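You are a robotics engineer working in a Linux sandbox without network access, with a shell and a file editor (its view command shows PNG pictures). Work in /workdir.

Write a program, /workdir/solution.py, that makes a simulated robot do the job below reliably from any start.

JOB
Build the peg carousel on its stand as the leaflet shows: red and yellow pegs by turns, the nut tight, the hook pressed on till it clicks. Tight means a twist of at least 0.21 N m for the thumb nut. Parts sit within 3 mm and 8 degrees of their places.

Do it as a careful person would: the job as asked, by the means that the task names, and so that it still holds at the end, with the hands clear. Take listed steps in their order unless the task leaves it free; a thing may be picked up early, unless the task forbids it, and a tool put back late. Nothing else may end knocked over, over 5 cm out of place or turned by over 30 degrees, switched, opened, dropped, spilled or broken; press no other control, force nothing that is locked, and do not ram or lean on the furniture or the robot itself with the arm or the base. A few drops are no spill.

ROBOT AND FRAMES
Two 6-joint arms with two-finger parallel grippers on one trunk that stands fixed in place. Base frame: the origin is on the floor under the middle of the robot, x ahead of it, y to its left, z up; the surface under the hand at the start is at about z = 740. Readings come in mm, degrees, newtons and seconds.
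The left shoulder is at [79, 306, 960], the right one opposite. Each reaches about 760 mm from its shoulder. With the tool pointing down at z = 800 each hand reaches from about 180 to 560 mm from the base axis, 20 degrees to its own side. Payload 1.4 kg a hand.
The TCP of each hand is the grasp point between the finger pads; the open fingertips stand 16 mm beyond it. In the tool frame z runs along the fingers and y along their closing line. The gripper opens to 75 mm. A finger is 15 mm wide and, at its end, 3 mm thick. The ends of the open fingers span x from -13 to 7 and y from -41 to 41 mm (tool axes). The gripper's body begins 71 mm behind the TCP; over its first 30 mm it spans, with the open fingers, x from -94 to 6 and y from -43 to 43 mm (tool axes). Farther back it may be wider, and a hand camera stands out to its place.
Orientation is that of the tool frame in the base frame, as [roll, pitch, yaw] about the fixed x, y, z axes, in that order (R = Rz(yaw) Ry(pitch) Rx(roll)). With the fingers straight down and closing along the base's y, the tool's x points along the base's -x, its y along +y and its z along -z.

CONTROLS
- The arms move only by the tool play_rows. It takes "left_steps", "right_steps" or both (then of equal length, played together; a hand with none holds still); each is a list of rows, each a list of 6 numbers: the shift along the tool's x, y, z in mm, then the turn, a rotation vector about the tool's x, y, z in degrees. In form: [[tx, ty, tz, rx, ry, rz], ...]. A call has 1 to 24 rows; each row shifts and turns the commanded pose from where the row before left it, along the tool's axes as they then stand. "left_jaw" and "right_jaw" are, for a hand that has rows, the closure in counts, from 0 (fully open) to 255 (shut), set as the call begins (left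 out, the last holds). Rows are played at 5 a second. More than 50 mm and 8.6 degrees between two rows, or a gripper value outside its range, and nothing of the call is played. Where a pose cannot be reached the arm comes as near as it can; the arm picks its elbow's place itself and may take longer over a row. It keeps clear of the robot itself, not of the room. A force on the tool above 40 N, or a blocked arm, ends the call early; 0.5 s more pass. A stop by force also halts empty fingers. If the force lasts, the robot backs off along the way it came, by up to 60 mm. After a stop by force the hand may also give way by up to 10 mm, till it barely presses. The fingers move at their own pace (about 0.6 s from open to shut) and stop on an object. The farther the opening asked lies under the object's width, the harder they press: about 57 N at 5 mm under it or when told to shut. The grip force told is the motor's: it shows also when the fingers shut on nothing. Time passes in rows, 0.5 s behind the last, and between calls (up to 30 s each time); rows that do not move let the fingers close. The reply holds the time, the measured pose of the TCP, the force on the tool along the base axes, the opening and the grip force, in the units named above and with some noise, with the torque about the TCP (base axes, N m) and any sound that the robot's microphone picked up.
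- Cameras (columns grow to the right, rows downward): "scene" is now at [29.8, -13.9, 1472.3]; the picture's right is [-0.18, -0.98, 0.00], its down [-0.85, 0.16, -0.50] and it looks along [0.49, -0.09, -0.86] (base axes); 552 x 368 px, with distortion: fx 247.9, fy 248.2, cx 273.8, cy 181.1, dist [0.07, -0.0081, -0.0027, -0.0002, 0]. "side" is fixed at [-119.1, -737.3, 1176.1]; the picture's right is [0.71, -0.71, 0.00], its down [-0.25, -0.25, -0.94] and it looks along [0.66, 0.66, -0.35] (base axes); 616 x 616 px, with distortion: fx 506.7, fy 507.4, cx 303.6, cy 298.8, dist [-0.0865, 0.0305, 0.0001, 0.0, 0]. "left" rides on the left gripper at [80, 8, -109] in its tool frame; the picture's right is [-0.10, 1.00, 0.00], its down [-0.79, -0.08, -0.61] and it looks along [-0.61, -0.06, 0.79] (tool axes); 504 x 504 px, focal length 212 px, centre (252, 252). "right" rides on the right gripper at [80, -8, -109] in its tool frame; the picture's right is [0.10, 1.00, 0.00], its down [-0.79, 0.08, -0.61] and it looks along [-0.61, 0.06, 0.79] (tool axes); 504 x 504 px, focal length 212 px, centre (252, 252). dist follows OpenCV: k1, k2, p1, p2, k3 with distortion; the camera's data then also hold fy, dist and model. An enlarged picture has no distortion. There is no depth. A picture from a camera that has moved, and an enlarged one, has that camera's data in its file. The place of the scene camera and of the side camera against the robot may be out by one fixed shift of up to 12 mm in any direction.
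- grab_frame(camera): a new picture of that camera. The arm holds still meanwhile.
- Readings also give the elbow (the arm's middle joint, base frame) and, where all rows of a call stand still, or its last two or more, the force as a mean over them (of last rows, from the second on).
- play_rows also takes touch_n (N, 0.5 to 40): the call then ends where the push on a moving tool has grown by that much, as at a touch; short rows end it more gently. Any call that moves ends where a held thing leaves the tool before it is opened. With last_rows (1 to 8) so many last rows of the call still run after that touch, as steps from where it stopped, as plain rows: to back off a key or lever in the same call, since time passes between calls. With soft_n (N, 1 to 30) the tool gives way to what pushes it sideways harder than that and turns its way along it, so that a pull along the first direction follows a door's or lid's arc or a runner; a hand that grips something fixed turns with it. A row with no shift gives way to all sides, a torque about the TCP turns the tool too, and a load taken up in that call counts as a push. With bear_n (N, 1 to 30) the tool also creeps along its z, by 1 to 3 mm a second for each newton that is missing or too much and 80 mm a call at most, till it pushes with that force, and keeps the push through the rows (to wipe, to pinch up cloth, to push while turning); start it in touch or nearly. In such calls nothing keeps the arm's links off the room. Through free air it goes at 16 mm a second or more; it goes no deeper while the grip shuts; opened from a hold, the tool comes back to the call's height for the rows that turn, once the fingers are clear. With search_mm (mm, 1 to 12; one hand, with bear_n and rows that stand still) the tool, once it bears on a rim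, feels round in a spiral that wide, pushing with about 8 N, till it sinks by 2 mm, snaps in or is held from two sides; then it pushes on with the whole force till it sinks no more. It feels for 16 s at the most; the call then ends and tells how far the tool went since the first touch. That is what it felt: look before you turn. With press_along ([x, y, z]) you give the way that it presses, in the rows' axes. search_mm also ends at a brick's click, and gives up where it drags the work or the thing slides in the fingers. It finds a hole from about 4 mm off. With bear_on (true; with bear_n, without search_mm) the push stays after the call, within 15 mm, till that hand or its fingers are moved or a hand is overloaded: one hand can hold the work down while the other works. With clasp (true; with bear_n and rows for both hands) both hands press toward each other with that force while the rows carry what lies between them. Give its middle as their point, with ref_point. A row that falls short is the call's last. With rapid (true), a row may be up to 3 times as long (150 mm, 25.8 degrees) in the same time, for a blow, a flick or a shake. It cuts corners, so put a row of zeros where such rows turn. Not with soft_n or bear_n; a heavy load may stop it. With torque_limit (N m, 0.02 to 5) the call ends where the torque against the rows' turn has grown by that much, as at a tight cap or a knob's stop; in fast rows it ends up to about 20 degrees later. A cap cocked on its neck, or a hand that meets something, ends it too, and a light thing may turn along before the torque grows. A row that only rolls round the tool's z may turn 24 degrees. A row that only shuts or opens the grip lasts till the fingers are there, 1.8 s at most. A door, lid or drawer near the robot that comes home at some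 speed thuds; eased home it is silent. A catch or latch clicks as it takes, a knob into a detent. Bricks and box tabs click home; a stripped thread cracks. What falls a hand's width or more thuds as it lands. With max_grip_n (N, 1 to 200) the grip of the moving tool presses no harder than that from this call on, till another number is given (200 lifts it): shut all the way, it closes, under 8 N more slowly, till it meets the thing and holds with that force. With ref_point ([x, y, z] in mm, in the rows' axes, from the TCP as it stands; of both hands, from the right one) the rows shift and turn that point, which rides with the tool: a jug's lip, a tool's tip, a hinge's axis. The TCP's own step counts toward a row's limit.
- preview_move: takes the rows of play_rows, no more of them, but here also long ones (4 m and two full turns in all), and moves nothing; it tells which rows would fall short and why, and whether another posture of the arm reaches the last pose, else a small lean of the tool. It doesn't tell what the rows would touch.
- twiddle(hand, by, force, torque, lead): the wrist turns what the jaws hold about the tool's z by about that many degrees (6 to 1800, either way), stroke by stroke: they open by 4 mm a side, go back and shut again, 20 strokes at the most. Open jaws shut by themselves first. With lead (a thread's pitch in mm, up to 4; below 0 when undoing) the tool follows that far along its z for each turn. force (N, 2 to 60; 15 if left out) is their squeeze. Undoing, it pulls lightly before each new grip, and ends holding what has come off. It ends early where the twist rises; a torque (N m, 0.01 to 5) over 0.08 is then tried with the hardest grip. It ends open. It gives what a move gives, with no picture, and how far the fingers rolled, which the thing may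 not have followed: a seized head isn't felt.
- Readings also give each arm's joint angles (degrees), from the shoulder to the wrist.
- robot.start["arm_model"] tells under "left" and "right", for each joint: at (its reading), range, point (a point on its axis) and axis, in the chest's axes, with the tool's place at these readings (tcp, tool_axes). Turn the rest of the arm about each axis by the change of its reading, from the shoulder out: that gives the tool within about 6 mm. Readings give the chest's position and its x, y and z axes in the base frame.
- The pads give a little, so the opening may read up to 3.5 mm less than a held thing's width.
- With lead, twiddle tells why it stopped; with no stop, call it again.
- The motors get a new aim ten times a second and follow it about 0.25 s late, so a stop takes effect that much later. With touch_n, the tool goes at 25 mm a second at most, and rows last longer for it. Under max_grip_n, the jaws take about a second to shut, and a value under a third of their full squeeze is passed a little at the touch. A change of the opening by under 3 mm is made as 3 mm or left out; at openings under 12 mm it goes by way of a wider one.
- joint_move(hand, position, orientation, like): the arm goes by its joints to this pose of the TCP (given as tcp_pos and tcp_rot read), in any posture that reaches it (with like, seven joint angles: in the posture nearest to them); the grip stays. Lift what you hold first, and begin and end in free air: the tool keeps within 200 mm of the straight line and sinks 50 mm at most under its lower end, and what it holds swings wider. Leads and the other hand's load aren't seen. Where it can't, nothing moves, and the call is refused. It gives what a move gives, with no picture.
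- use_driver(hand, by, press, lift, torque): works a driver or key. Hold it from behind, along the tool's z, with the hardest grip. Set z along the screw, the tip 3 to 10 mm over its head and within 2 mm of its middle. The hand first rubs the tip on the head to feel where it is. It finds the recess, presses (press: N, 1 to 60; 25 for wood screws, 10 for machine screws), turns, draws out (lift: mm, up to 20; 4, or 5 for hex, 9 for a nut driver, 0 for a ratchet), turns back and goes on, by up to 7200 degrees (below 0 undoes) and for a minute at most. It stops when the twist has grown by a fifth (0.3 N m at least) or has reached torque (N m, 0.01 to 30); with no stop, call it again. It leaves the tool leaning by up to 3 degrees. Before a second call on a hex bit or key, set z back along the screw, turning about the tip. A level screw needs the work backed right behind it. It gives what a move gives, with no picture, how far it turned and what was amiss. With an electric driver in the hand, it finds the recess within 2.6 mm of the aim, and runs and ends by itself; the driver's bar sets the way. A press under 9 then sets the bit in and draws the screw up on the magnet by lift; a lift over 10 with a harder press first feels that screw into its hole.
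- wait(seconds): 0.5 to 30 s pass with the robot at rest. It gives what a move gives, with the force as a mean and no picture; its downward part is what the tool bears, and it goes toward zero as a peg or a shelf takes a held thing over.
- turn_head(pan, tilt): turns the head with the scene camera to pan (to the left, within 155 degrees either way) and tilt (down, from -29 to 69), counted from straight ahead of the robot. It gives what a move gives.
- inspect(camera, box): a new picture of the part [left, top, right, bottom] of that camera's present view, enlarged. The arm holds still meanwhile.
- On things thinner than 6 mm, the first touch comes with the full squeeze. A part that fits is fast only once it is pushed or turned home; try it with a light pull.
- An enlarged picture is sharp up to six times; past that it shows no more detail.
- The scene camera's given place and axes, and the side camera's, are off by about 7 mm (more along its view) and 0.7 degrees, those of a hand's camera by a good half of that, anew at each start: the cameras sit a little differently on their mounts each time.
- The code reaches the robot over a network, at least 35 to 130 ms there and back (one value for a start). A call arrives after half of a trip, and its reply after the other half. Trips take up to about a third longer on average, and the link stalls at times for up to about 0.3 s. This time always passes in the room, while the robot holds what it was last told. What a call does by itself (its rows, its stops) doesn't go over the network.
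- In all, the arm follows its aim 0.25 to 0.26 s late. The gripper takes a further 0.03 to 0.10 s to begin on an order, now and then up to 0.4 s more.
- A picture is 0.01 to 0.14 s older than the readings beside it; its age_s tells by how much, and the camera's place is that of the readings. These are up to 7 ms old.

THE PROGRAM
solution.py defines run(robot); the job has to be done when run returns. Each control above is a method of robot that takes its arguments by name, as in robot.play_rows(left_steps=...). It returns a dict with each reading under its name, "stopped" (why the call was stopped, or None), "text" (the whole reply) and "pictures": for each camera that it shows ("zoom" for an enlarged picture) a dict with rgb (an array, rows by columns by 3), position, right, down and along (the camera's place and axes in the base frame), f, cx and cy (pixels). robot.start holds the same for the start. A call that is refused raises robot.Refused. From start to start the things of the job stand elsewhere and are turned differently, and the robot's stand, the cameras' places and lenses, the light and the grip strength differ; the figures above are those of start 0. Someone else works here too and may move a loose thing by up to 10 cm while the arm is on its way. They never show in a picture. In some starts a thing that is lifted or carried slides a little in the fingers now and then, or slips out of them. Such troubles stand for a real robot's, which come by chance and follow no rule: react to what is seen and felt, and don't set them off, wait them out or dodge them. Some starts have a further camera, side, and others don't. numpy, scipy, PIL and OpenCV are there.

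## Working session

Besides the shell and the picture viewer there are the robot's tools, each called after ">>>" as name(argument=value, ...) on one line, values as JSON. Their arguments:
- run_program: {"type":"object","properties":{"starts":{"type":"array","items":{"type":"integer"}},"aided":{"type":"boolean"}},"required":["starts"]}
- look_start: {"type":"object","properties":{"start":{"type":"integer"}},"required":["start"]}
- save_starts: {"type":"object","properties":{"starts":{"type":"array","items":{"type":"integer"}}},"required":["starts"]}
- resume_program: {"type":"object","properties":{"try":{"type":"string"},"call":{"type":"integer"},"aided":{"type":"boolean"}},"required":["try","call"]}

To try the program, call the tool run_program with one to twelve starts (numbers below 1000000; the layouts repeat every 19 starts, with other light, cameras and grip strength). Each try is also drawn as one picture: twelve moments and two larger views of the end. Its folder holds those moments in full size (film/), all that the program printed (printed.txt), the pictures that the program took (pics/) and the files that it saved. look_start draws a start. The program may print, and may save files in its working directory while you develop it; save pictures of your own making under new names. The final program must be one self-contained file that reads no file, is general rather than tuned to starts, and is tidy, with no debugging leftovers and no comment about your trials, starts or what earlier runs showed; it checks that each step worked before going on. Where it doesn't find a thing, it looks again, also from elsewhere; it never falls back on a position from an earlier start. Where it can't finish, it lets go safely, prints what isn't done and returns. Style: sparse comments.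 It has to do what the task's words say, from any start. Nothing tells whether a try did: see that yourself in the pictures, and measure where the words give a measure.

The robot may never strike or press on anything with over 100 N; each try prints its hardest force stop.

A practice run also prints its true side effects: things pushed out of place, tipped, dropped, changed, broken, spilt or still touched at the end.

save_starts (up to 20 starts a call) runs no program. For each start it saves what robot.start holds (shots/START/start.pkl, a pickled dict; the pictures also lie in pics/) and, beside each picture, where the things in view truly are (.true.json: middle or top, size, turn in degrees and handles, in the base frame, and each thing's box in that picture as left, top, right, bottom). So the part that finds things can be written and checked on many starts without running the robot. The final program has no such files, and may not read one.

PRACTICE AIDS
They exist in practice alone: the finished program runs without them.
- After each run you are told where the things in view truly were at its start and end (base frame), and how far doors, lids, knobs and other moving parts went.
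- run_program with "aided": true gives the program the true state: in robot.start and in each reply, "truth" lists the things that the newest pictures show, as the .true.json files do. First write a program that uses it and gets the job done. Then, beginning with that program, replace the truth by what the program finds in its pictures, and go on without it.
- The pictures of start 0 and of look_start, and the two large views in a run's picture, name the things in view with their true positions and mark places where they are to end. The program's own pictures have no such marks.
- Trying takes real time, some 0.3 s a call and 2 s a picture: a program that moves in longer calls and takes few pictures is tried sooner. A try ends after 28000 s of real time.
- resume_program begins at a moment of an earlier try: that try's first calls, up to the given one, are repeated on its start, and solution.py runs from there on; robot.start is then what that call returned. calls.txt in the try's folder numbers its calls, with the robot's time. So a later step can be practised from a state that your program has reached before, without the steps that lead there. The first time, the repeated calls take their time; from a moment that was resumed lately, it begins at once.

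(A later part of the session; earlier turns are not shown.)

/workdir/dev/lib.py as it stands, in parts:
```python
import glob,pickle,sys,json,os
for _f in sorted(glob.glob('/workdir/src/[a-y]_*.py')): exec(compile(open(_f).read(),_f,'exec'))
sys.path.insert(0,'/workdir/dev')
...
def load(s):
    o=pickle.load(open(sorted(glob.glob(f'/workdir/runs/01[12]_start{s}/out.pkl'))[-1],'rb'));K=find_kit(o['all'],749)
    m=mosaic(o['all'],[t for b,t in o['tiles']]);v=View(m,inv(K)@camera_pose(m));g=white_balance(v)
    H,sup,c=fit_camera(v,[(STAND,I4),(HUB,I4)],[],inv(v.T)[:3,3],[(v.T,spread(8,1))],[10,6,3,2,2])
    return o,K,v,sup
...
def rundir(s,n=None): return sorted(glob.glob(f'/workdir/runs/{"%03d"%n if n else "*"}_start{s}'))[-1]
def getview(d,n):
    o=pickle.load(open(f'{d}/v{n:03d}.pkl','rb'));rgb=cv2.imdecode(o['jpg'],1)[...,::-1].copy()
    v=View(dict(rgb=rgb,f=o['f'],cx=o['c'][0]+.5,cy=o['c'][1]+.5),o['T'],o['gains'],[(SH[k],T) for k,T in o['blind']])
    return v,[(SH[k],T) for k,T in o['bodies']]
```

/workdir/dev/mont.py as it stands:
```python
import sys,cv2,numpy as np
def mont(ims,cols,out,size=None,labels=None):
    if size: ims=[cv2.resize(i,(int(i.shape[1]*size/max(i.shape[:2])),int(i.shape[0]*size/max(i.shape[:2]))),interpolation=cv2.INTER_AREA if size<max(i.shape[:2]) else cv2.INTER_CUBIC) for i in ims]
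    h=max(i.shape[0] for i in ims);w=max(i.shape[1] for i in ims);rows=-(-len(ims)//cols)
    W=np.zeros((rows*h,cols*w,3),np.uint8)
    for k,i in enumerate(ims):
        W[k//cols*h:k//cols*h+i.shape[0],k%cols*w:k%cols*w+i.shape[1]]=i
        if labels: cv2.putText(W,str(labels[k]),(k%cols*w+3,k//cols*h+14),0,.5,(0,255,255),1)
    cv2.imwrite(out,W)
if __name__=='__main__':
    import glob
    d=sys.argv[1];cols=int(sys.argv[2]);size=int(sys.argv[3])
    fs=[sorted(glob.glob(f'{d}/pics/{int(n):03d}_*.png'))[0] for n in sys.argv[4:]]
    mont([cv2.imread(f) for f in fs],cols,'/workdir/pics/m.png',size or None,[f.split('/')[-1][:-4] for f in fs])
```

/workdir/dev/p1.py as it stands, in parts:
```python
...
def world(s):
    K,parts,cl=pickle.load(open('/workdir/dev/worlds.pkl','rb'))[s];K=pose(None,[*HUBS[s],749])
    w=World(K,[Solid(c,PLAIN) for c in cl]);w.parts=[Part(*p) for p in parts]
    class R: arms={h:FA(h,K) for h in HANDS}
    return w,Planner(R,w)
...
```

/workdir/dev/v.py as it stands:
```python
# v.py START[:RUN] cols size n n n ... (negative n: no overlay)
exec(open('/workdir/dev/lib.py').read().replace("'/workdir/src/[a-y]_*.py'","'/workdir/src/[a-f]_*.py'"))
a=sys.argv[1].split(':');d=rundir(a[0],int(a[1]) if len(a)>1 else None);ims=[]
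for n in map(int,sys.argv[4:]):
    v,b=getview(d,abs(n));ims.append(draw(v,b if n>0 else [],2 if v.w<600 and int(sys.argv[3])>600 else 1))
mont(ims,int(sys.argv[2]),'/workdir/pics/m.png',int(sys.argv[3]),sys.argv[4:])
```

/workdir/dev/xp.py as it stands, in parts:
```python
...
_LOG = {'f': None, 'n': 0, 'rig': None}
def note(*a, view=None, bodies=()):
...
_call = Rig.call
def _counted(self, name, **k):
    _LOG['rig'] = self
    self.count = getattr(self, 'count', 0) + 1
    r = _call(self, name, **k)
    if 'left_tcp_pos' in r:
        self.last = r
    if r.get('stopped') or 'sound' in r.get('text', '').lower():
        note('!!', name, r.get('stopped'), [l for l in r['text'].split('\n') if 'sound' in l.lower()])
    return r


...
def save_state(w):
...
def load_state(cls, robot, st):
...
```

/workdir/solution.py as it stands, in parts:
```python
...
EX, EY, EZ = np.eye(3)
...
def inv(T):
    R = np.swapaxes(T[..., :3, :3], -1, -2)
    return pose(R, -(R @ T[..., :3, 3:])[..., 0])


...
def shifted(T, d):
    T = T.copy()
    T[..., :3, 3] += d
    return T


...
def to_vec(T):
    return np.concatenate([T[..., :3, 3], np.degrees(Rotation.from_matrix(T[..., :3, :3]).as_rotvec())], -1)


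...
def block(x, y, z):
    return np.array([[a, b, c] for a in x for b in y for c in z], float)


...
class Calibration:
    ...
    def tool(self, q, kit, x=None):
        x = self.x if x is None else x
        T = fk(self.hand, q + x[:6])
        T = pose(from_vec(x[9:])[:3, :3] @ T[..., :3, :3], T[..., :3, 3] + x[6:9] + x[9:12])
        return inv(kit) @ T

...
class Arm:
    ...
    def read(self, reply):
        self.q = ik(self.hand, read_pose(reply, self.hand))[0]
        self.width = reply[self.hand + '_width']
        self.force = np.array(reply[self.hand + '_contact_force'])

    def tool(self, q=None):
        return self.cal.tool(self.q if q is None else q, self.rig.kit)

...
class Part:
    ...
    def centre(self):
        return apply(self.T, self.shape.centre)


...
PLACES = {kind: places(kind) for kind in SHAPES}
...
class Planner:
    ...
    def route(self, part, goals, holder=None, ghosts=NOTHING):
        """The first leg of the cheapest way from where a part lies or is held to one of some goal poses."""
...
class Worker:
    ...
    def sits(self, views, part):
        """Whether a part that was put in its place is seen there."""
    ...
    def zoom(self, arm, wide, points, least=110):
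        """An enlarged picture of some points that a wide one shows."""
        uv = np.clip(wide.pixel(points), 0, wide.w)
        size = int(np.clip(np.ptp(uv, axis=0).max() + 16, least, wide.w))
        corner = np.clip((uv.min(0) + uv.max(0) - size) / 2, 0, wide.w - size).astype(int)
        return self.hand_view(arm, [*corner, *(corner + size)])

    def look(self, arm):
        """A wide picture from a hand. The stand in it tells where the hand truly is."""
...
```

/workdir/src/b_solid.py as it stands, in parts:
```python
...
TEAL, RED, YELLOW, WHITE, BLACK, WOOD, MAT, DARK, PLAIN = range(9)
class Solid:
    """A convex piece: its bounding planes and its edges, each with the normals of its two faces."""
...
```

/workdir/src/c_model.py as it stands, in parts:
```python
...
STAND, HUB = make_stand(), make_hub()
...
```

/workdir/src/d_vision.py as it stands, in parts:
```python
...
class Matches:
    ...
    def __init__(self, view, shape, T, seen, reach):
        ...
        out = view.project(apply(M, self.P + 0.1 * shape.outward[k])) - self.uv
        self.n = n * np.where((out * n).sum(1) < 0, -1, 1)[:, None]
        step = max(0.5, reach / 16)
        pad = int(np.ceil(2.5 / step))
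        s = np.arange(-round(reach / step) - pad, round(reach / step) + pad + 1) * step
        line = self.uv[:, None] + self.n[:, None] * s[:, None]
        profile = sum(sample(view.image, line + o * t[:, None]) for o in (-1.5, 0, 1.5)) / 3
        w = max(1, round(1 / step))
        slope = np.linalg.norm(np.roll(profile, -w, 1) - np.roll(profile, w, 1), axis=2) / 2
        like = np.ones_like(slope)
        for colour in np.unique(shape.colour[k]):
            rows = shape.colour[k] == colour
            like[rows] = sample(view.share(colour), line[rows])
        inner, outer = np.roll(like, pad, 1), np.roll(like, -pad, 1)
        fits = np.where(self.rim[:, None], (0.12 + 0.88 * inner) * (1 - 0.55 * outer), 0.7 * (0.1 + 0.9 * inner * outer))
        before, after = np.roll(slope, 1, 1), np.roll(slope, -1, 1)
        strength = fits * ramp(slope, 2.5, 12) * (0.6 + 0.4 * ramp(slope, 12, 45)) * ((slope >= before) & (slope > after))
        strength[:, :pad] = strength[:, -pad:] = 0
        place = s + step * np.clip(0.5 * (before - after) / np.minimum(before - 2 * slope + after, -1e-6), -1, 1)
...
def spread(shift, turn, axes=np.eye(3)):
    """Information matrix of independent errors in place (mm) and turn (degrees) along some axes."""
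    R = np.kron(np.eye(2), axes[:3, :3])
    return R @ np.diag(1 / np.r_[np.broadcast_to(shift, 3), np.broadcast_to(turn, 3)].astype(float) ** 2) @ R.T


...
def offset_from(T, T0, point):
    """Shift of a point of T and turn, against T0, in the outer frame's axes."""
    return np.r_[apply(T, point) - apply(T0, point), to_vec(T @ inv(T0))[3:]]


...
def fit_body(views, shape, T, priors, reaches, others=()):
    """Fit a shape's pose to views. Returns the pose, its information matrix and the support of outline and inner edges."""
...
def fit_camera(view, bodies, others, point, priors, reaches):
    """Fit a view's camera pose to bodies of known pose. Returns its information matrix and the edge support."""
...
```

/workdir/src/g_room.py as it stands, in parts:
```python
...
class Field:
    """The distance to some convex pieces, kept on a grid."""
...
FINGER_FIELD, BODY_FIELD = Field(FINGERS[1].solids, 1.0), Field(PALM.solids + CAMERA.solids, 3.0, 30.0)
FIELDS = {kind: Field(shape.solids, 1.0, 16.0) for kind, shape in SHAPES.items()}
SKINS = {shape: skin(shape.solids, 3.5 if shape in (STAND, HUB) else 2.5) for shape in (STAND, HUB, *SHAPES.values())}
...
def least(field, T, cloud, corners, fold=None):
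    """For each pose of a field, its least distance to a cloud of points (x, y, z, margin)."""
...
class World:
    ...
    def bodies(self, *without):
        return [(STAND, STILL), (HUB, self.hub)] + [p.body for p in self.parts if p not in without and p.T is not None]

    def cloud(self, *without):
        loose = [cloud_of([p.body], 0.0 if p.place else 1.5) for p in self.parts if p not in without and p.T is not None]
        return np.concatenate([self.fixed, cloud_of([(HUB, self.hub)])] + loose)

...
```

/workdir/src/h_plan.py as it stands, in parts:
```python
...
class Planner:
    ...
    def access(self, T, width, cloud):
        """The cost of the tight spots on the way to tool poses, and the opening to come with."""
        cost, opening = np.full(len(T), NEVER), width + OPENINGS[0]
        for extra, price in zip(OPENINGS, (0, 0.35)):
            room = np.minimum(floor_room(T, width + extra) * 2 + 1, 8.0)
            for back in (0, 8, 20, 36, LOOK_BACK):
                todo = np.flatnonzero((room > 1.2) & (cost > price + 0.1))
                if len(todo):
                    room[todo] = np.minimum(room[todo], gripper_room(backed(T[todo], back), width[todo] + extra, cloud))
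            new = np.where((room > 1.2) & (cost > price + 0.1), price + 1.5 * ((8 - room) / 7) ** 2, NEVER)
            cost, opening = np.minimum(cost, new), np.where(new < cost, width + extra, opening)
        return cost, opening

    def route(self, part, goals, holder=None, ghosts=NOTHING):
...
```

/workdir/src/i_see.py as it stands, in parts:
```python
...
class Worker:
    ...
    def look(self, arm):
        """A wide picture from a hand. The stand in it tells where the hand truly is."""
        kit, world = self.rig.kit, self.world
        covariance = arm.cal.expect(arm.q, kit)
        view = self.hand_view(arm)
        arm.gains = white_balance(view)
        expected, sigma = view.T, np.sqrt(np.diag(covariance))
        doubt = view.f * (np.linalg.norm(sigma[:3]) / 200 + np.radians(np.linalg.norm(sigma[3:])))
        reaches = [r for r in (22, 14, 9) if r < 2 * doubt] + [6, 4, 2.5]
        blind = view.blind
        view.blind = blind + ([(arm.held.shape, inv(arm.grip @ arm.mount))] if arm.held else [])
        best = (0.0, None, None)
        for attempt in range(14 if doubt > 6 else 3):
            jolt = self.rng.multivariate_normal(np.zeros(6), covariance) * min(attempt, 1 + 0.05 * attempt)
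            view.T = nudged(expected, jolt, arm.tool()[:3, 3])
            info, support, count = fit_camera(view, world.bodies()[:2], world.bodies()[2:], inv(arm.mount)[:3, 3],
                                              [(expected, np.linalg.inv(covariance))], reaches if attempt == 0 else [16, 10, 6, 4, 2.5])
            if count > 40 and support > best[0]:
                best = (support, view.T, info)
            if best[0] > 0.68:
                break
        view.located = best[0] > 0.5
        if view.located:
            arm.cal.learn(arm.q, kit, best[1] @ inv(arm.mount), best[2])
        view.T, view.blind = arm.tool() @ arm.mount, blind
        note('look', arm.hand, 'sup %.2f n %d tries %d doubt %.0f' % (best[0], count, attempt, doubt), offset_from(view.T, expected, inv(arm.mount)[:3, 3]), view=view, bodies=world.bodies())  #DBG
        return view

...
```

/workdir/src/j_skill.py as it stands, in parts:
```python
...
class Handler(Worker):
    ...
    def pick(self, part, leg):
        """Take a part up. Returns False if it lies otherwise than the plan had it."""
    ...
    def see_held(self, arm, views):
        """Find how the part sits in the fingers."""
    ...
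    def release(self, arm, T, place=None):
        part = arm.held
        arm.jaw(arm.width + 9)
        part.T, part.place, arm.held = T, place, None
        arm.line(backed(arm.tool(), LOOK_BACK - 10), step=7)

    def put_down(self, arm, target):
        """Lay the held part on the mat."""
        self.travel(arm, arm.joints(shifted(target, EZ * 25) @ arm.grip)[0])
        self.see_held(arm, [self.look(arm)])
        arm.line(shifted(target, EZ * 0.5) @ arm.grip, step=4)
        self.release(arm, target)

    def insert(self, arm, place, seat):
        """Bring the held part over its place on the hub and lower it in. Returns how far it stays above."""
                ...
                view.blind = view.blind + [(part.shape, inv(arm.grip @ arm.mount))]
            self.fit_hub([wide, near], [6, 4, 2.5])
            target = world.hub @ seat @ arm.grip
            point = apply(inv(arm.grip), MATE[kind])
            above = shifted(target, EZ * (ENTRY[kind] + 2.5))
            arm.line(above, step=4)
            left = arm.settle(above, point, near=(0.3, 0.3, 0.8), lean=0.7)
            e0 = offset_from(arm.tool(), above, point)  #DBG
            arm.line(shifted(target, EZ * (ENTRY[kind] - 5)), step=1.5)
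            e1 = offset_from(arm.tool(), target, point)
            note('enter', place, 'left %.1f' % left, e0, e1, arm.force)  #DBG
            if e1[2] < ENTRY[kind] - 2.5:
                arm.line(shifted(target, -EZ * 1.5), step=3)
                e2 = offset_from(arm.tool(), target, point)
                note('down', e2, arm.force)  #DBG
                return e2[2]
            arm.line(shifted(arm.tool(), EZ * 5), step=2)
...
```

```bash
cd /workdir; grep -v -E "travel|look|mount" runs/014_start5/out.txt | cut -c1-200; echo; grep -E "PLAN|TROUBLE|enter|down|replan|survey|grip" runs/014_start0/out.txt | cut -c1-200
```

```text
13 10s hub [ 0.11  0.    0.    0.   -0.    0.01] [0.95 1.23] 
13 10s survey [('hook', [39.0, -123.0, 8.0]), ('red', [-81.0, -338.0, 32.0]), ('red', [-64.0, -150.0, 32.0]), ('red', [-16.0, -256.0, 32.0]), ('yellow', [-104.0, -146.0, 32.0]), ('yellow', [-172.0, -3
34 73s STATE 34 
34 73s PLAN [-90. 265.  15.] left 0.2 ('arm', 150) cpu 1.8 
37 79s examine arm mean 0.86 sup 0.89 [ 1.52  0.59 -1.64  0.51  2.22  0.2 ]  [v011]
44 87s last [0.81 0.02] [ 0.29  0.11  1.59 -0.23 -0.18 -0.13]  [v012]
45 88s grip arm width 11.1 of 12.0 left 2.0 [ 4.33  1.22  1.89  0.38 -0.53 -0.03] 
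50 96s held arm [0.92 0.07] [-0.61  0.12  0.07 -0.07  0.15  0.31]  [v014]
50 96s hub [ 0.16 -0.05  0.    0.   -0.   -0.05] [0.8 0.3] 
57 103s enter ('arm', 150) left 0.4 [ 0.12  0.11 -0.15 -0.04 -0.01  0.04] [ 0.99 -0.79  8.23 -0.15 -0.41 -0.05] [1.  0.1 4.7] 
60 105s held arm [0.92 0.09] [ 0.08 -0.03 -0.09 -0.16 -0.7   0.01]  [v016]
60 105s hub [ 0.37  0.04  0.    0.   -0.    0.03] [0.82 0.29] 
70 114s enter ('arm', 150) left 0.7 [-0.2   0.13 -0.5   0.01  0.24  0.01] [-1.44  0.16  3.3   0.2   0.36 -0.07] [ 3.  -0.1  0.4] 
71 115s down [-0.77  0.17 -0.54 -0.07  0.29  0.  ] [-2.  -0.5  2.6] 
73 118s STATE 73 
73 118s PLAN [-104.  157.    7.] left 0.2 ('arm', 330) cpu 1.4 
77 124s examine arm mean 0.75 sup 0.83 [-1.42  0.24 -0.05 -0.31  0.19  0.33]  [v018]
83 131s last [0.72 0.04] [ 0.73 -0.63  0.32 -0.18 -0.3  -0.14]  [v019]
84 132s grip arm width 11.3 of 12.0 left 0.9 [-2.11  0.43 -0.07 -0.04  0.27 -0.04] 
89 142s held arm [0.6  0.03] [ 0.44  0.21 -0.62  0.04 -0.32  0.22]  [v021]
89 142s hub [ 0.36 -0.01  0.01 -0.    0.    0.08] [0.93 0.74] 
96 149s enter ('arm', 330) left 0.9 [-0.18 -0.28 -0.36 -0.04 -0.02  0.01] [ 1.14  0.94  9.84 -0.14 -0.2   0.11] [-2.7  1.1  1.7] 
99 150s held arm [0.47 0.03] [-0.35 -0.   -0.28  0.    0.2   0.09]  [v023]
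99 150s hub [ 0.55  0.35  0.02  0.   -0.01  0.32] [0.8  0.69] 
109 159s enter ('arm', 330) left 4.8 [ 0.21 -1.43  0.5  -0.19 -0.08 -0.08] [-0.28  0.82  7.37  0.11 -0.13  0.09] [0.9 0.4 1.3] 
110 160s down [-0.55 -1.08  0.01  0.04  0.14 -0.15] [ 1.3 -0.5  2.6] 
112 163s STATE 112 
112 163s PLAN [-136.  266.   15.] left 0.3 ('arm', 210) cpu 1.2 
117 172s examine arm mean 0.89 sup 0.85 [-2.53 -0.17 -1.4  -1.13  2.41 -0.4 ]  [v025]
121 177s last [0.82 0.02] [-0.46 -0.56  0.59 -0.1  -0.47 -0.12]  [v026]
122 179s grip arm width 11.2 of 12.0 left 0.6 [-1.36 -0.39 -1.49 -0.18  0.2  -0.13] 
126 185s held arm [0.89 0.08] [-0.46  0.15  0.31  0.06  0.35  0.13]  [v028]
126 185s hub [ 0.15 -0.2   0.    0.    0.    0.07] [0.65 0.22] 
133 192s enter ('arm', 210) left 1.0 [-0.3  -0.26  0.39  0.   -0.02  0.  ] [-0.8   1.35  5.63 -0.04 -0.16  0.19] [-0.2  0.4  1.8] 
134 193s down [-0.8  -0.19  0.18  0.05 -0.11  0.  ] [-0.3 -0.1  0.7] 
136 196s STATE 136 
136 196s PLAN [ 64. 157.   7.] left 0.3 ('arm', 30) cpu 0.9 
140 201s examine arm mean 0.91 sup 0.91 [-0.6   0.45  0.07 -1.39  0.72  0.21]  [v030]
147 209s last [0.84 0.06] [-0.01 -0.97 -0.36 -0.42 -0.26 -0.17]  [v031]
148 211s grip arm width 11.2 of 12.0 left 3.9 [-2.31 -1.89 -2.66 -0.25  0.44 -0.25] 
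152 215s held arm [0.6  0.04] [-0.62  0.11  0.73 -0.02 -0.36  0.08]  [v033]
152 215s hub [ 0.06 -0.28  0.01 -0.    0.    0.07] [0.91 0.47] 
161 224s enter ('arm', 30) left 0.7 [-0.21  0.15  0.12 -0.1   0.14  0.08] [-0.19  0.19  7.49  0.31 -0.2  -0.04] [-0.7  0.7  0.9] 
162 226s down [-0.22  1.63 -1.14  0.15 -0.29  0.18] [ 0.3 -1.2  2.1] 
164 229s STATE 164 
164 229s PLAN [ 52. 312.  14.] left 0.5 ('arm', 90) cpu 0.4 
168 234s examine arm mean 0.76 sup 0.78 [ 0.24  3.08 -0.62 -1.99  1.35  0.01]  [v035]
174 240s last [0.64 0.02] [-0.15  0.12 -0.19  1.13  0.41  0.01]  [v036]
175 242s grip arm width 11.2 of 12.0 left 0.6 [-0.72  0.17 -1.78  0.07  0.22 -0.16] 
180 253s held arm [0.92 0.11] [ 2.44  0.12 -1.25 -0.13 -1.22  0.23]  [v038]
180 253s hub [-0.01 -0.52  0.   -0.    0.   -0.11] [0.78 0.4 ] 
184 257s enter ('arm', 90) left 0.3 [-0.05  0.04 -0.22 -0.06 -0.02  0.15] [ 1.6  -0.9   8.05  0.04 -0.4  -0.31] [0.1 0.2 3.2] 
187 258s held arm [0.94 0.11] [ 0.2   0.04 -0.23 -0.07 -0.61  0.16]  [v040]
187 258s hub [-0.1  -0.53  0.    0.    0.    0.14] [0.74 0.18] 
193 264s enter ('arm', 90) left 0.9 [-0.23  0.27 -0.31 -0.07 -0.04 -0.05] [-0.24  0.25  4.84  0.13  0.15 -0.11] [0.6 0.3 1.3] 
194 266s down [-0.    1.11 -1.13  0.03  0.15  0.09] [-0.3 -0.3  1.7] 
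196 269s STATE 196 
196 269s PLAN [146. 346.   5.] left 6.4 None cpu 2.2 
201 280s examine arm mean 0.87 sup 0.80 [ 4.33  0.71 -3.91 -0.77  0.81 -0.45]  [v042]
208 287s last [0.64 0.03] [ 2.41 -1.05  0.08 -0.2   0.63 -0.42]  [v043]
209 289s grip arm width 11.1 of 16.2 left 2.1 [-1.55 -1.95  3.19 -0.43 -0.2   0.12] 
212 295s held arm [0.67 0.29] [ 1.45 -0.46 -1.17  0.16  1.06 -1.37]  [v045]
215 300s STATE 215 
215 300s PLAN [-60. 159.   7.] left 0.6 ('arm', 270) cpu 0.6 
219 304s examine arm mean 0.92 sup 0.89 [ 3.15 -4.58 -0.94  1.91  1.43 -4.69]  [v047]
225 311s last [0.79 0.01] [-0.01  1.06  0.97 -0.21 -0.17  0.02]  [v048]
226 312s grip arm width 11.3 of 12.0 left 1.0 [ 1.06  1.8   0.08  0.07 -0.3   0.06] 
230 318s held arm [0.86 0.07] [-0.85  0.24  1.43 -0.15 -2.09  0.27]  [v050]
230 318s hub [ 0.29 -0.39 -0.   -0.    0.    0.18] [0.61 0.13] 
240 328s enter ('arm', 270) left 1.5 [-0.46  0.01 -0.25  0.05  0.04 -0.05] [-0.68 -0.17  5.52  0.05  0.24  0.02] [-0.2 -1.2  1.3] 
241 329s down [-0.5   0.19  2.69 -0.05  0.14  0.04] [-0.1  0.6  3.6] 
243 332s STATE 243 
254 339s hub [ 0.04 -0.46 -0.    0.   -0.    0.04] [0.88 0.26] 
254 339s sits ('arm', 210) [-0.28 -0.31 -0.26  0.27 -0.26  0.25] [0.95 0.02] 
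254 339s sits ('arm', 150) [-0.16 -0.03 -0.16  0.54 -0.6   0.18] [0.92 0.11] 
254 339s sits ('arm', 90) [-0.59  0.12 -0.45 -0.55 -0.55  0.21] [0.93 0.1 ] 
254 339s sits ('arm', 330) [ 0.1  -0.08 -0.03  0.73 -0.04  0.09] [0.94 0.2 ] 
254 339s sits ('arm', 30) [ 0.05 -0.5  -0.17 -0.49  0.19 -0.05] [0.94 0.04] 
254 339s sits ('arm', 270) [ 0.02 -0.39 -0.09  0.33 -0.43  0.11] [0.94 0.11] 
254 339s survey [('cover', [164.0, -296.0, 7.0]), ('hook', [39.0, -123.0, 7.0]), ('red', [-81.0, -338.0, 32.0]), ('red', [-64.0, -150.0, 32.0]), ('red', [-16.0, -256.0, 32.0]), ('yellow', [-104.0, -14
254 339s STATE 254 

13 9s survey [('cover', [96.0, -306.0, 8.0]), ('hook', [20.0, -200.0, 39.0]), ('red', [-76.0, -190.0, 37.0]), ('red', [-22.0, -371.0, 32.0]), ('red', [-55.0, -270.0, 37.0]), ('yellow', [-127.0, -381.0
35 74s PLAN [-77. 128.   6.] right 0.4 ('arm', 210) cpu 4.9 
44 94s grip arm width 11.3 of 12.0 left 0.3 [ 2.17  0.44  0.29  0.04 -0.48 -0.34] 
54 105s enter ('arm', 210) left 0.9 [-0.19 -0.26  0.14 -0.01  0.09  0.02] [-0.79  0.48  4.12 -0.06  0.18  0.12] [-1.4 -1.2  2. ] 
55 106s down [ 0.23 -0.71 -0.29 -0.04 -0.04 -0.01] [0.6 0.3 1.3] 
57 109s PLAN [-92. 356.   7.] left 2.0 None cpu 7.2 
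70 138s grip arm width 11.2 of 12.0 left 0.5 [-0.09  0.62  0.01  0.01  0.11  0.23] 
76 147s PLAN [-115.  157.    7.] right 0.6 ('arm', 30) cpu 5.1 
91 178s grip arm width 11.2 of 12.0 left 1.2 [ 1.7   0.23  0.23  0.31 -0.49 -0.01] 
105 193s enter ('arm', 30) left 10.7 [-3.2  -1.98 -3.07 -0.3   0.71 -0.08] [-2.04  0.97  6.31 -0.13  0.23  0.17] [-3.3 -1.7  1. ] 
106 194s down [-1.11 -0.84 -1.52 -0.1   0.36 -0.07] [-5.5 -2.3  4. ] 
108 198s PLAN [  2. 266.  15.] left 2.8 None cpu 5.5 
115 222s replan 11.906427475760927 1.711546761191772 [0.] 
115 222s PLAN [-91. 265.   7.] left 2.9 None cpu 5.8 
126 243s grip arm width 11.2 of 12.0 left 0.8 [-0.61  0.47 -1.09  0.    0.09 -0.09] 
132 254s PLAN [-156.  102.    7.] right 0.5 ('arm', 150) cpu 5.2 
146 287s grip arm width 11.2 of 12.0 left 0.5 [-0.78 -0.73  0.1  -0.09  0.14  0.02] 
161 304s enter ('arm', 150) left 2.6 [ 0.08 -0.77 -0.06  0.04 -0.08 -0.11] [ 0.73  0.54  7.75  0.23 -0.31 -0.  ] [1.6 0.8 2.8] 
162 306s down [ 0.93  2.28  4.77  0.16 -0.62  0.13] [-8.8 -4.2  3.8] 
164 309s PLAN [  4. 256.  20.] left 3.5 None cpu 4.8 
171 331s TROUBLE a arm is not where it was 
182 340s survey [('cover', [96.0, -306.0, 8.0]), ('hook', [20.0, -200.0, 39.0]), ('red', [-76.0, -190.0, 36.0]), ('red', [-22.0, -371.0, 32.0]), ('red', [-55.0, -270.0, 37.0]), ('yellow', [-149.0, -31
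182 340s PLAN [  2. 266.  16.] left 3.7 None cpu 4.9 
186 361s TROUBLE a arm is not where it was 
197 371s survey [('cover', [96.0, -306.0, 8.0]), ('hook', [20.0, -200.0, 39.0]), ('red', [-76.0, -190.0, 36.0]), ('red', [-22.0, -371.0, 32.0]), ('red', [-55.0, -270.0, 37.0]), ('yellow', [-149.0, -31
197 371s PLAN [ 84. 145.   7.] left 3.9 None cpu 5.1 
209 400s grip arm width 11.2 of 12.0 left 5.6 [-1.57  0.01 -3.12  0.33  0.72 -0.17] 
215 411s PLAN [-115.  157.    7.] right 0.9 ('arm', 330) cpu 3.7 
229 439s grip arm width 11.2 of 12.0 left 0.6 [-1.02 -1.5  -1.14 -0.23  0.02 -0.22] 
243 456s enter ('arm', 330) left 5.3 [ 1.6  -0.09  3.4   0.05  0.08 -0.16] [ 2.32  2.43 11.25  0.25 -0.85  0.31] [11.2  5.4  1.4] 
256 466s enter ('arm', 330) left 4.0 [ 0.79 -1.19  0.14  0.14 -0.13 -0.06] [ 1.56  0.67 10.08  0.08 -0.56 -0.04] [ 0.  -0.3  2.7] 
265 474s enter ('arm', 330) left 0.9 [ 0.08 -0.27  0.39  0.02 -0.01  0.01] [-1.2  -1.3   6.01 -0.03  0.37 -0.07] [1.3 0.7 2.2] 
266 475s down [-0.77  0.13  0.28 -0.08  0.28  0.03] [1.2 0.6 1.7] 
268 478s PLAN [  2. 266.  16.] left 4.6 None cpu 2.9 
275 498s replan 11.489903238128374 5.027449181992772 [0.] 
275 498s PLAN [  9. 259.  18.] left 4.3 None cpu 2.9 
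278 504s replan 25.110822066682637 1.7903240600220038 [inf] 
289 514s survey [('cover', [96.0, -306.0, 8.0]), ('hook', [20.0, -200.0, 39.0]), ('red', [-115.0, -165.0, 14.0]), ('red', [-22.0, -371.0, 32.0]), ('red', [-55.0, -270.0, 37.0]), ('yellow', [-149.0, -3
```

View /workdir/runs/014_start0/film.png

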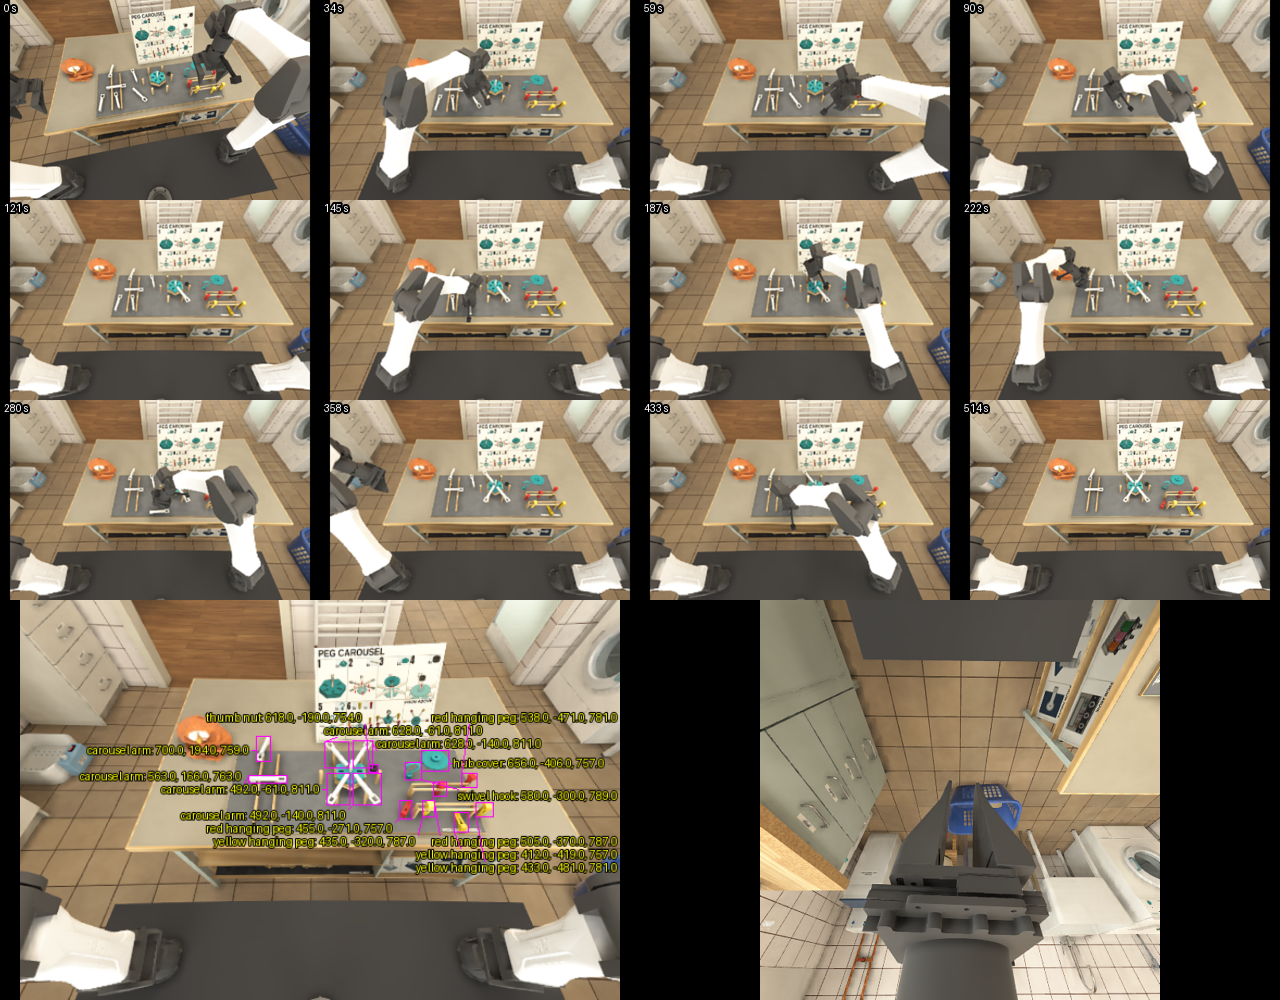

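```bash
cd /workdir; cat > dev/mk.sh <<'EOF'
#!/bin/bash
# mk.sh exp.py [state.pkl]: build solution.py from src + experiment
cd /workdir; cat src/[a-y]_*.py dev/xp.py $1 > solution.py
if [ -n "$2" ]; then python3 -c "
import base64,sys
print('STATE = pickle.loads(__import__(\"base64\").b64decode(%r))' % base64.b64encode(open('$2','rb').read()))" >> solution.py; fi
python3 -m py_compile solution.py
EOF
python3 - <<'EOF'
p='/workdir/dev/xp.py';s=open(p).read()
s=s.replace("""    r = _call(self, name, **k)
""","""    t0 = time.time()
    r = _call(self, name, **k)
    if 'c' not in _LOG:
        _LOG['c'] = open('calls.pkl', 'wb')
    pickle.dump(dict(n=self.count, name=name, k=k, t0=t0, t1=time.time(), aim={h: a.aim for h, a in self.arms.items()},
                     r={a: b for a, b in r.items() if a not in ('pictures', 'truth')}), _LOG['c'])
    _LOG['c'].flush()
""")
open(p,'w').write(s)
p='/workdir/src/j_skill.py';s=open(p).read()
s=s.replace("""ENTRY[kind] - 5)), step=1.5)""","""ENTRY[kind] - 7)), step=1.5)""")
open(p,'w').write(s)
EOF
cat >> dev/lib.py <<'EOF'
def calls(d):
    out=[]
    with open(d+'/calls.pkl','rb') as f:
        while True:
            try: out.append(pickle.load(f))
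            except EOFError: return out
EOF
cat > dev/exp8.py <<'EOF'


def fetch(w, kind, names=None):
    part = [p for p in w.world.parts if p.kind == kind and not p.place][0]
    taken = [p.place for p in w.world.parts]
    names = [n for n in PLACES[kind] if n not in taken]
    for _ in range(5):
        seats = [(n, T) for n in names for T in PLACES[kind][n]]
        leg = w.planner.route(part, np.array([w.world.hub @ T for n, T in seats]))
        note('PLAN', kind, part.centre.round(), leg.hand, '%.1f' % leg.cost, leg.goal)
        arm = w.arms[leg.hand]
        if not w.pick(part, leg): continue
        if leg.goal is None:
            w.put_down(arm, leg.target)
        else:
            return arm, *seats[leg.goal]


def run(robot):
    try:
        w = load_state(Handler, robot, STATE)
        arm, name, seat = fetch(w, 'cover')
        left = w.insert(arm, name, seat)
        w.release(arm, w.world.hub @ seat, name)
        v = w.look(arm)
        w.sits([v], [p for p in w.world.parts if p.kind == 'cover'][0])
        save_state(w)
        arm, name, seat = fetch(w, 'nut')
        save_state(w)
        left = w.insert(arm, name, shifted(seat, 0 * EZ))
        save_state(w)
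        v = w.look(arm)
        z = w.zoom(arm, v, np.array([[0, 0, 95]]) + block(*[(-25, 25)] * 3))
        w.see_held(arm, [v, z])
        note('nut at', to_vec(arm.tool() @ inv(arm.grip)), arm.tool()[:3, 2])
    except Exception:
        note(traceback.format_exc())
EOF
dev/mk.sh dev/exp8.py runs/014_start5/state0254.pkl
```

```text
(no output)
```

>>> resume_program(try="014_start5", call=254)

```text
start 5: the program ran to its end; ended at 427 s after 57 calls; force stops 0; side effects: none; picture: runs/015_start5/film.png
truly, at the start (base frame, mm): carousel arm middle [325.0, 466.0, 763.0], turned -90.0 degrees; carousel arm middle [371.0, 466.0, 763.0], turned -90.0 degrees; carousel arm middle [512.0, 512.0, 762.0], turned -87.0 degrees; carousel arm middle [525.0, 357.0, 755.0], turned 1.0 degrees; carousel arm middle [356.0, 358.0, 755.0], turned 23.0 degrees; carousel arm middle [609.0, 548.0, 750.0], turned -100.0 degrees; hub cover middle [621.0, -96.0, 755.0], turned 118.0 degrees; red hanging peg middle [397.0, 50.0, 781.0], turned -35.0 degrees; red hanging peg middle [444.0, -56.0, 781.0], turned -56.0 degrees; red hanging peg middle [379.0, -138.0, 781.0], turned 116.0 degrees; yellow hanging peg middle [356.0, 54.0, 781.0], turned 149.0 degrees; yellow hanging peg middle [280.0, -63.0, 781.0], turned 1.0 degrees; yellow hanging peg middle [288.0, -134.0, 781.0], turned 13.0 degrees; thumb nut middle [513.0, 28.0, 754.0], turned 73.0 degrees; swivel hook middle [499.0, 76.0, 756.0], turned -20.0 degrees; carousel hub middle [460.0, 200.0, 828.0], turned -90.0 degrees
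truly, at the end (base frame, mm): carousel arm middle [392.0, 161.0, 811.0], turned -149.0 degrees; carousel arm middle [392.0, 239.0, 811.0], turned 151.0 degrees; carousel arm middle [460.0, 279.0, 811.0], turned 91.0 degrees; carousel arm middle [529.0, 239.0, 811.0], turned 29.0 degrees; carousel arm middle [528.0, 161.0, 811.0], turned -31.0 degrees; carousel arm middle [460.0, 122.0, 811.0], turned -90.0 degrees; hub cover middle [461.0, 201.0, 830.0], turned 118.0 degrees; red hanging peg middle [397.0, 50.0, 781.0], turned -35.0 degrees; red hanging peg middle [444.0, -56.0, 781.0], turned -56.0 degrees; red hanging peg middle [379.0, -138.0, 781.0], turned 116.0 degrees; yellow hanging peg middle [356.0, 54.0, 781.0], turned 149.0 degrees; yellow hanging peg middle [280.0, -63.0, 781.0], turned 1.0 degrees; yellow hanging peg middle [288.0, -134.0, 781.0], turned 13.0 degrees; thumb nut middle [513.0, 28.0, 754.0], turned 73.0 degrees; swivel hook middle [499.0, 76.0, 757.0], turned -20.0 degrees; carousel hub middle [460.0, 200.0, 828.0], turned -90.0 degrees
```

```bash
cd /workdir; ls runs | tail -2; cat $(ls -d runs/* | tail -1)/out.txt | grep -v travel | cut -c1-200
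```

```text
014_start5
015_start5
254 339s PLAN cover [ 164. -296.    7.] right 1.1 0 
257 348s look right sup 0.68 n 190 tries 13 doubt 7 [2.68 2.39 0.87 0.51 0.06 0.06]  [v001]
258 348s examine cover mean 0.73 sup 0.90 [-3.55 -2.23 -2.34 -0.79  5.86 -0.41]  [v002]
265 355s last [0.72 0.11] [-0.5   0.45 -0.14  0.07 -0.1  -0.05]  [v003]
266 357s grip cover width 28.9 of 30.0 left 1.2 [ 0.59  1.18  0.98  0.12 -0.13  0.09] 
270 368s look right sup 0.41 n 468 tries 2 doubt 6 [0. 0. 0. 0. 0. 0.]  [v004]
271 368s held cover [0.77 0.06] [-0.05 -0.01  0.41 -0.06 -0.02  0.06]  [v005]
271 368s hub [ 0.07  0.26  0.   -0.    0.    0.69] [0.22 0.05] 
281 377s enter ('cover', 0) left 1.0 [-0.29 -0.27 -0.6  -0.12  0.11 -0.01] [-1.19 -1.45 29.98 -0.38  0.19  0.06] [0.1 0.8 1.8] 
282 380s down [-0.32 -1.73  3.68 -0.43  0.16 -0.12] [-1.8 -0.2  7.3] 
285 383s look right sup 0.47 n 420 tries 2 doubt 5 [0. 0. 0. 0. 0. 0.]  [v006]
285 383s sits ('cover', 0) [-0.01  0.22  0.25 -0.03  0.37 -0.  ] [0.2  0.16] 
285 383s STATE 285 
285 383s PLAN nut [  53. -172.    5.] left 0.9 2 
291 404s look left sup 0.90 n 434 tries 1 doubt 4 [-0.19  1.94 -2.13  0.51 -0.16 -0.01]  [v007]
292 404s examine nut mean 0.56 sup 0.55 [ 0.17  0.11 -0.21  0.12 -0.3  -0.23]  [v008]
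298 411s last [0.28 0.16] [ 0.51 -0.33  0.76 -0.14 -0.15  0.  ]  [v009]
299 413s PLAN nut [  53. -172.    5.] left 1.0 2 
302 417s look left sup 0.34 n 444 tries 2 doubt 2 [0. 0. 0. 0. 0. 0.]  [v010]
303 417s examine nut mean 0.57 sup 0.57 [ 1.74  2.71  0.44 -0.14 -0.09 -0.04]  [v011]
307 422s last [0.14 0.02] [-0.12 -0.12  0.02 -0.03  0.03  0.  ]  [v012]
308 424s PLAN nut [  55. -169.    6.] left 0.8 2 
310 427s look left sup 0.73 n 440 tries 0 doubt 2 [-0.74 -0.13 -0.16  0.03  0.1  -0.09]  [v013]
311 427s examine nut mean 0.56 sup 0.47 [-1.8  -1.06  0.05  0.18  0.44  0.14]  [v014]
311 427s Traceback (most recent call last):
  File "solution.py", line 1872, in run
    arm, name, seat = fetch(w, 'nut')
                      ~~~~~^^^^^^^^^^
  File "solution.py", line 1856, in fetch
    if not w.pick(part, leg): continue
           ~~~~~~^^^^^^^^^^^
  File "solution.py", line 1670, in pick
    raise Trouble(f'a {part.kind} is not where it was')
<run_path>.Trouble: a nut is not where it was
 
```

```bash
cd /workdir; python3 dev/v.py 5 3 500 4 6 8 -8 9 -12 && echo ok; python3 - <<'EOF'
exec(open('/workdir/dev/lib.py').read().replace("'/workdir/src/[a-y]_*.py'","'/workdir/src/[a-b]_*.py'").replace("SH=dict","#"))
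C=calls(rundir(5));import collections
d=collections.defaultdict(list)
for a,b in zip(C,C[1:]): d[b['name']].append((b['t1']-b['t0'],b['t0']-a['t1'],b['r'].get('time_s',np.nan)-a['r'].get('time_s',np.nan)))
for k,v in d.items(): print(k,len(v),np.nanmean(v,0))
print(C[-1]['t1']-C[0]['t0'])
EOF
```

```text
ok
play_rows 42 [2.32 0.12 1.83]
grab_frame 6 [0.78 0.01  nan]
inspect 8 [0.83 0.18  nan]
119.43980646133423<stdin>:5: RuntimeWarning: Mean of empty slice
```

View /workdir/pics/m.png

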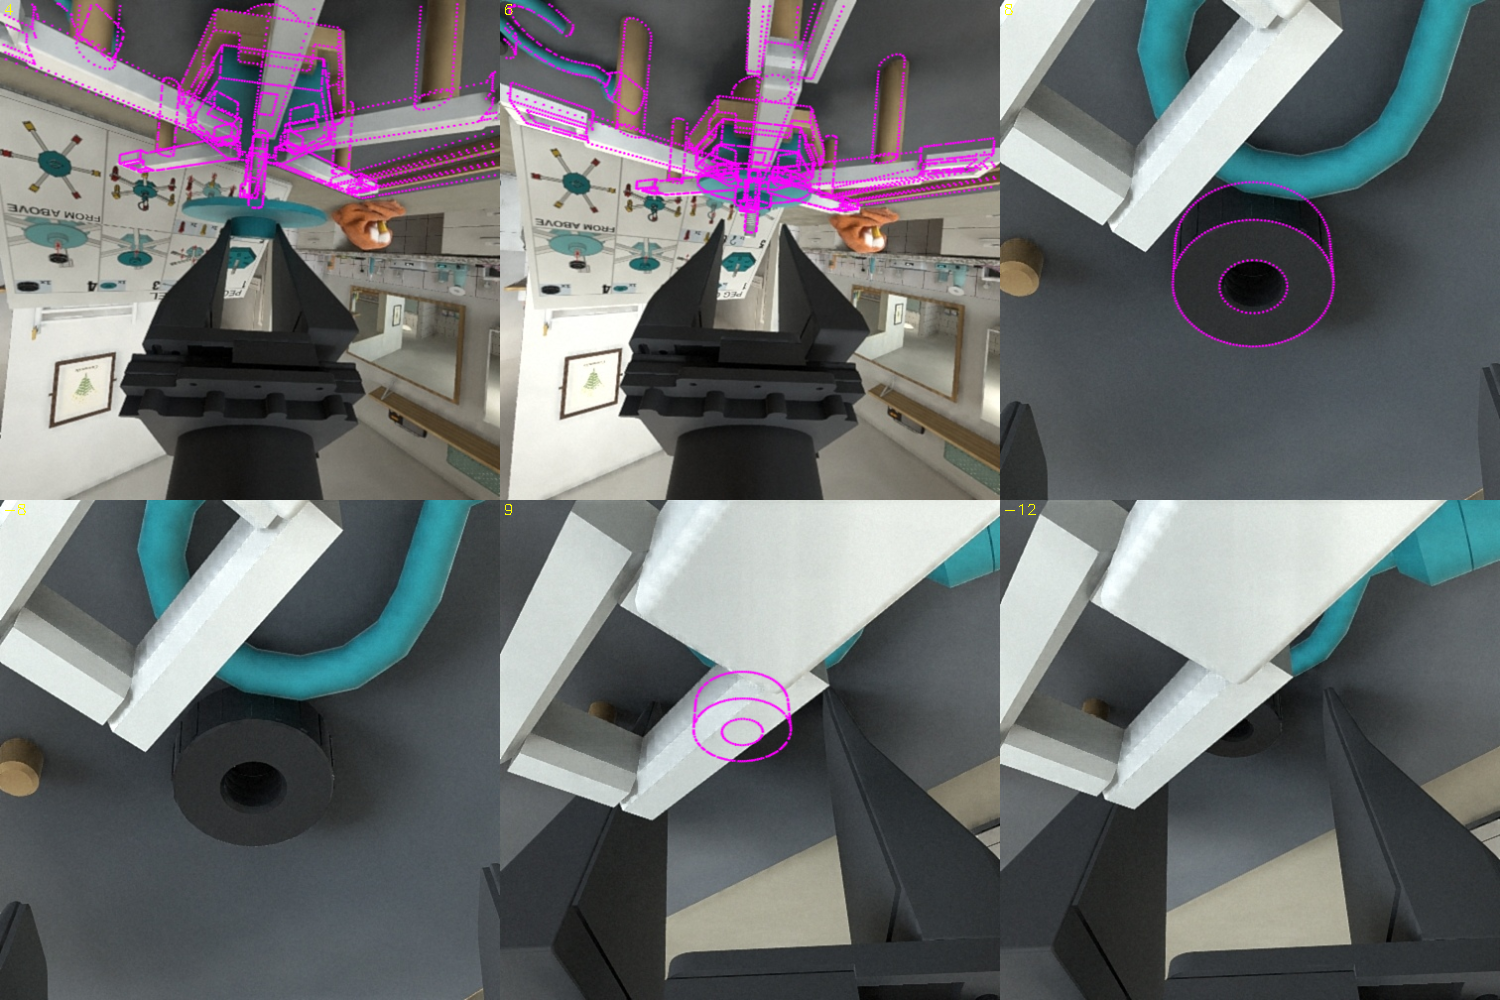

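```bash
cd /workdir; python3 - <<'EOF'
def sub(p,a,b,n=1):
    s=open(p).read(); assert s.count(a)>=1,(p,a); open(p,'w').write(s.replace(a,b) if n==0 else s.replace(a,b,n))
sub('src/d_vision.py',"""axis=2) / 2
        like""","""axis=2) / 2
        slope *= np.clip(125 / (profile.mean(2) + 10), 1, 2.2)
        like""")
sub('src/g_room.py',"""FIELDS = {kind""","""SIGHT = Solid(np.r_[block((12, 18), (-5, 5), (-30, -22)), block((72, 78), (-5, 5), (-150, -105))], PLAIN)
SIGHT_FIELD = Field([SIGHT], 3.0, 6.0)
FIELDS = {kind""")
sub('src/h_plan.py',"""        return cost, opening
""","""        fine = np.flatnonzero(np.isfinite(cost))
        if len(fine):
            cost[fine] += 0.7 * (least(SIGHT_FIELD, T[fine], cloud[::2], SIGHT.points) < 0)
        return cost, opening
""")
sub('src/i_see.py',"""fit_camera(view, world.bodies()[:2], world.bodies()[2:], inv""","""fit_camera(view, world.built(), [p.body for p in world.loose()], inv""")
sub('src/g_room.py',"""    def cloud(self, *without):""","""    def loose(self):
        return [p for p in self.parts if not p.place and p.T is not None]

    def built(self):
        return self.bodies(*self.loose())

    def cloud(self, *without):""")
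EOF
cat > dev/sub.py <<'EOF'
def sub(p,a,b,n=1):
    p='/workdir/'+p;s=open(p).read(); assert s.count(a)>=1,(p,a); open(p,'w').write(s.replace(a,b) if n==0 else s.replace(a,b,n))
EOF
cat > /tmp/t.py <<'EOF'
exec(open('/workdir/dev/lib.py').read())
d=rundir(5,15)
for n in (4,6,10,13,1):
    v,b=getview(d,n)
    built=[x for x in b if x[0] in (STAND,HUB) or (x[1][2,3]>58 and np.hypot(*x[1][:2,3])<40)];loose=[x for x in b if not any(x is y for y in built)]
    T0=v.T.copy()
    for name,B,O in (('old',b[:2],b[2:]),('new',built,loose)):
        v.T=T0.copy();t=time.time()
        H,s,c=fit_camera(v,B,O,np.array([0,0,135.]),[(T0,spread(3,.7))],[9,6,4,2.5])
        print(n,name,'%.2f %d'%(s,c),offset_from(v.T,T0,np.array([0,0,135.])),'%.2fs'%(time.time()-t))
for n in (8,11,14):
    v,b=getview(d,n);T,H,s=fit_body([v],b[0][0],b[0][1],[(b[0][1],spread(3,3))],[12,6,4]);print(n,s,T[:3,3])
EOF
python3 /tmp/t.py
```

```text
4 old 0.73 472 [ 3.02  1.85 -4.48 -0.24 -0.3   0.47] 0.11s
4 new 0.64 1064 [ 2.58  1.62 -3.96 -0.29 -0.45  0.33] 0.18s
6 old 0.78 394 [ 3.    2.09 -5.15 -0.24 -0.4   0.51] 0.11s
6 new 0.75 1134 [ 2.88  2.04 -5.14 -0.24 -0.34  0.28] 0.22s
10 old 0.87 440 [-1.82 -2.79 -0.98  0.08 -0.11 -0.33] 0.08s
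10 new 0.83 725 [-1.97 -3.12 -0.6   0.27 -0.16 -0.23] 0.11s
13 old 0.89 434 [-0.4  -1.43 -0.52  0.05 -0.12 -0.11] 0.08s
13 new 0.84 725 [-0.56 -1.76 -0.12  0.24 -0.19 -0.01] 0.12s
1 old 0.81 190 [ 0.84 -0.29  0.79  0.17 -0.16  0.13] 0.06s
1 new 0.80 324 [ 0.58  0.26  0.8   0.11 -0.36  0.08] 0.08s
8 [0.62 0.41] [  53.12 -172.23   -0.73]
11 [0.66 0.43] [  54.75 -169.29    0.09]
14 [0.62 0.39] [  53.33 -170.74   -0.46]
```

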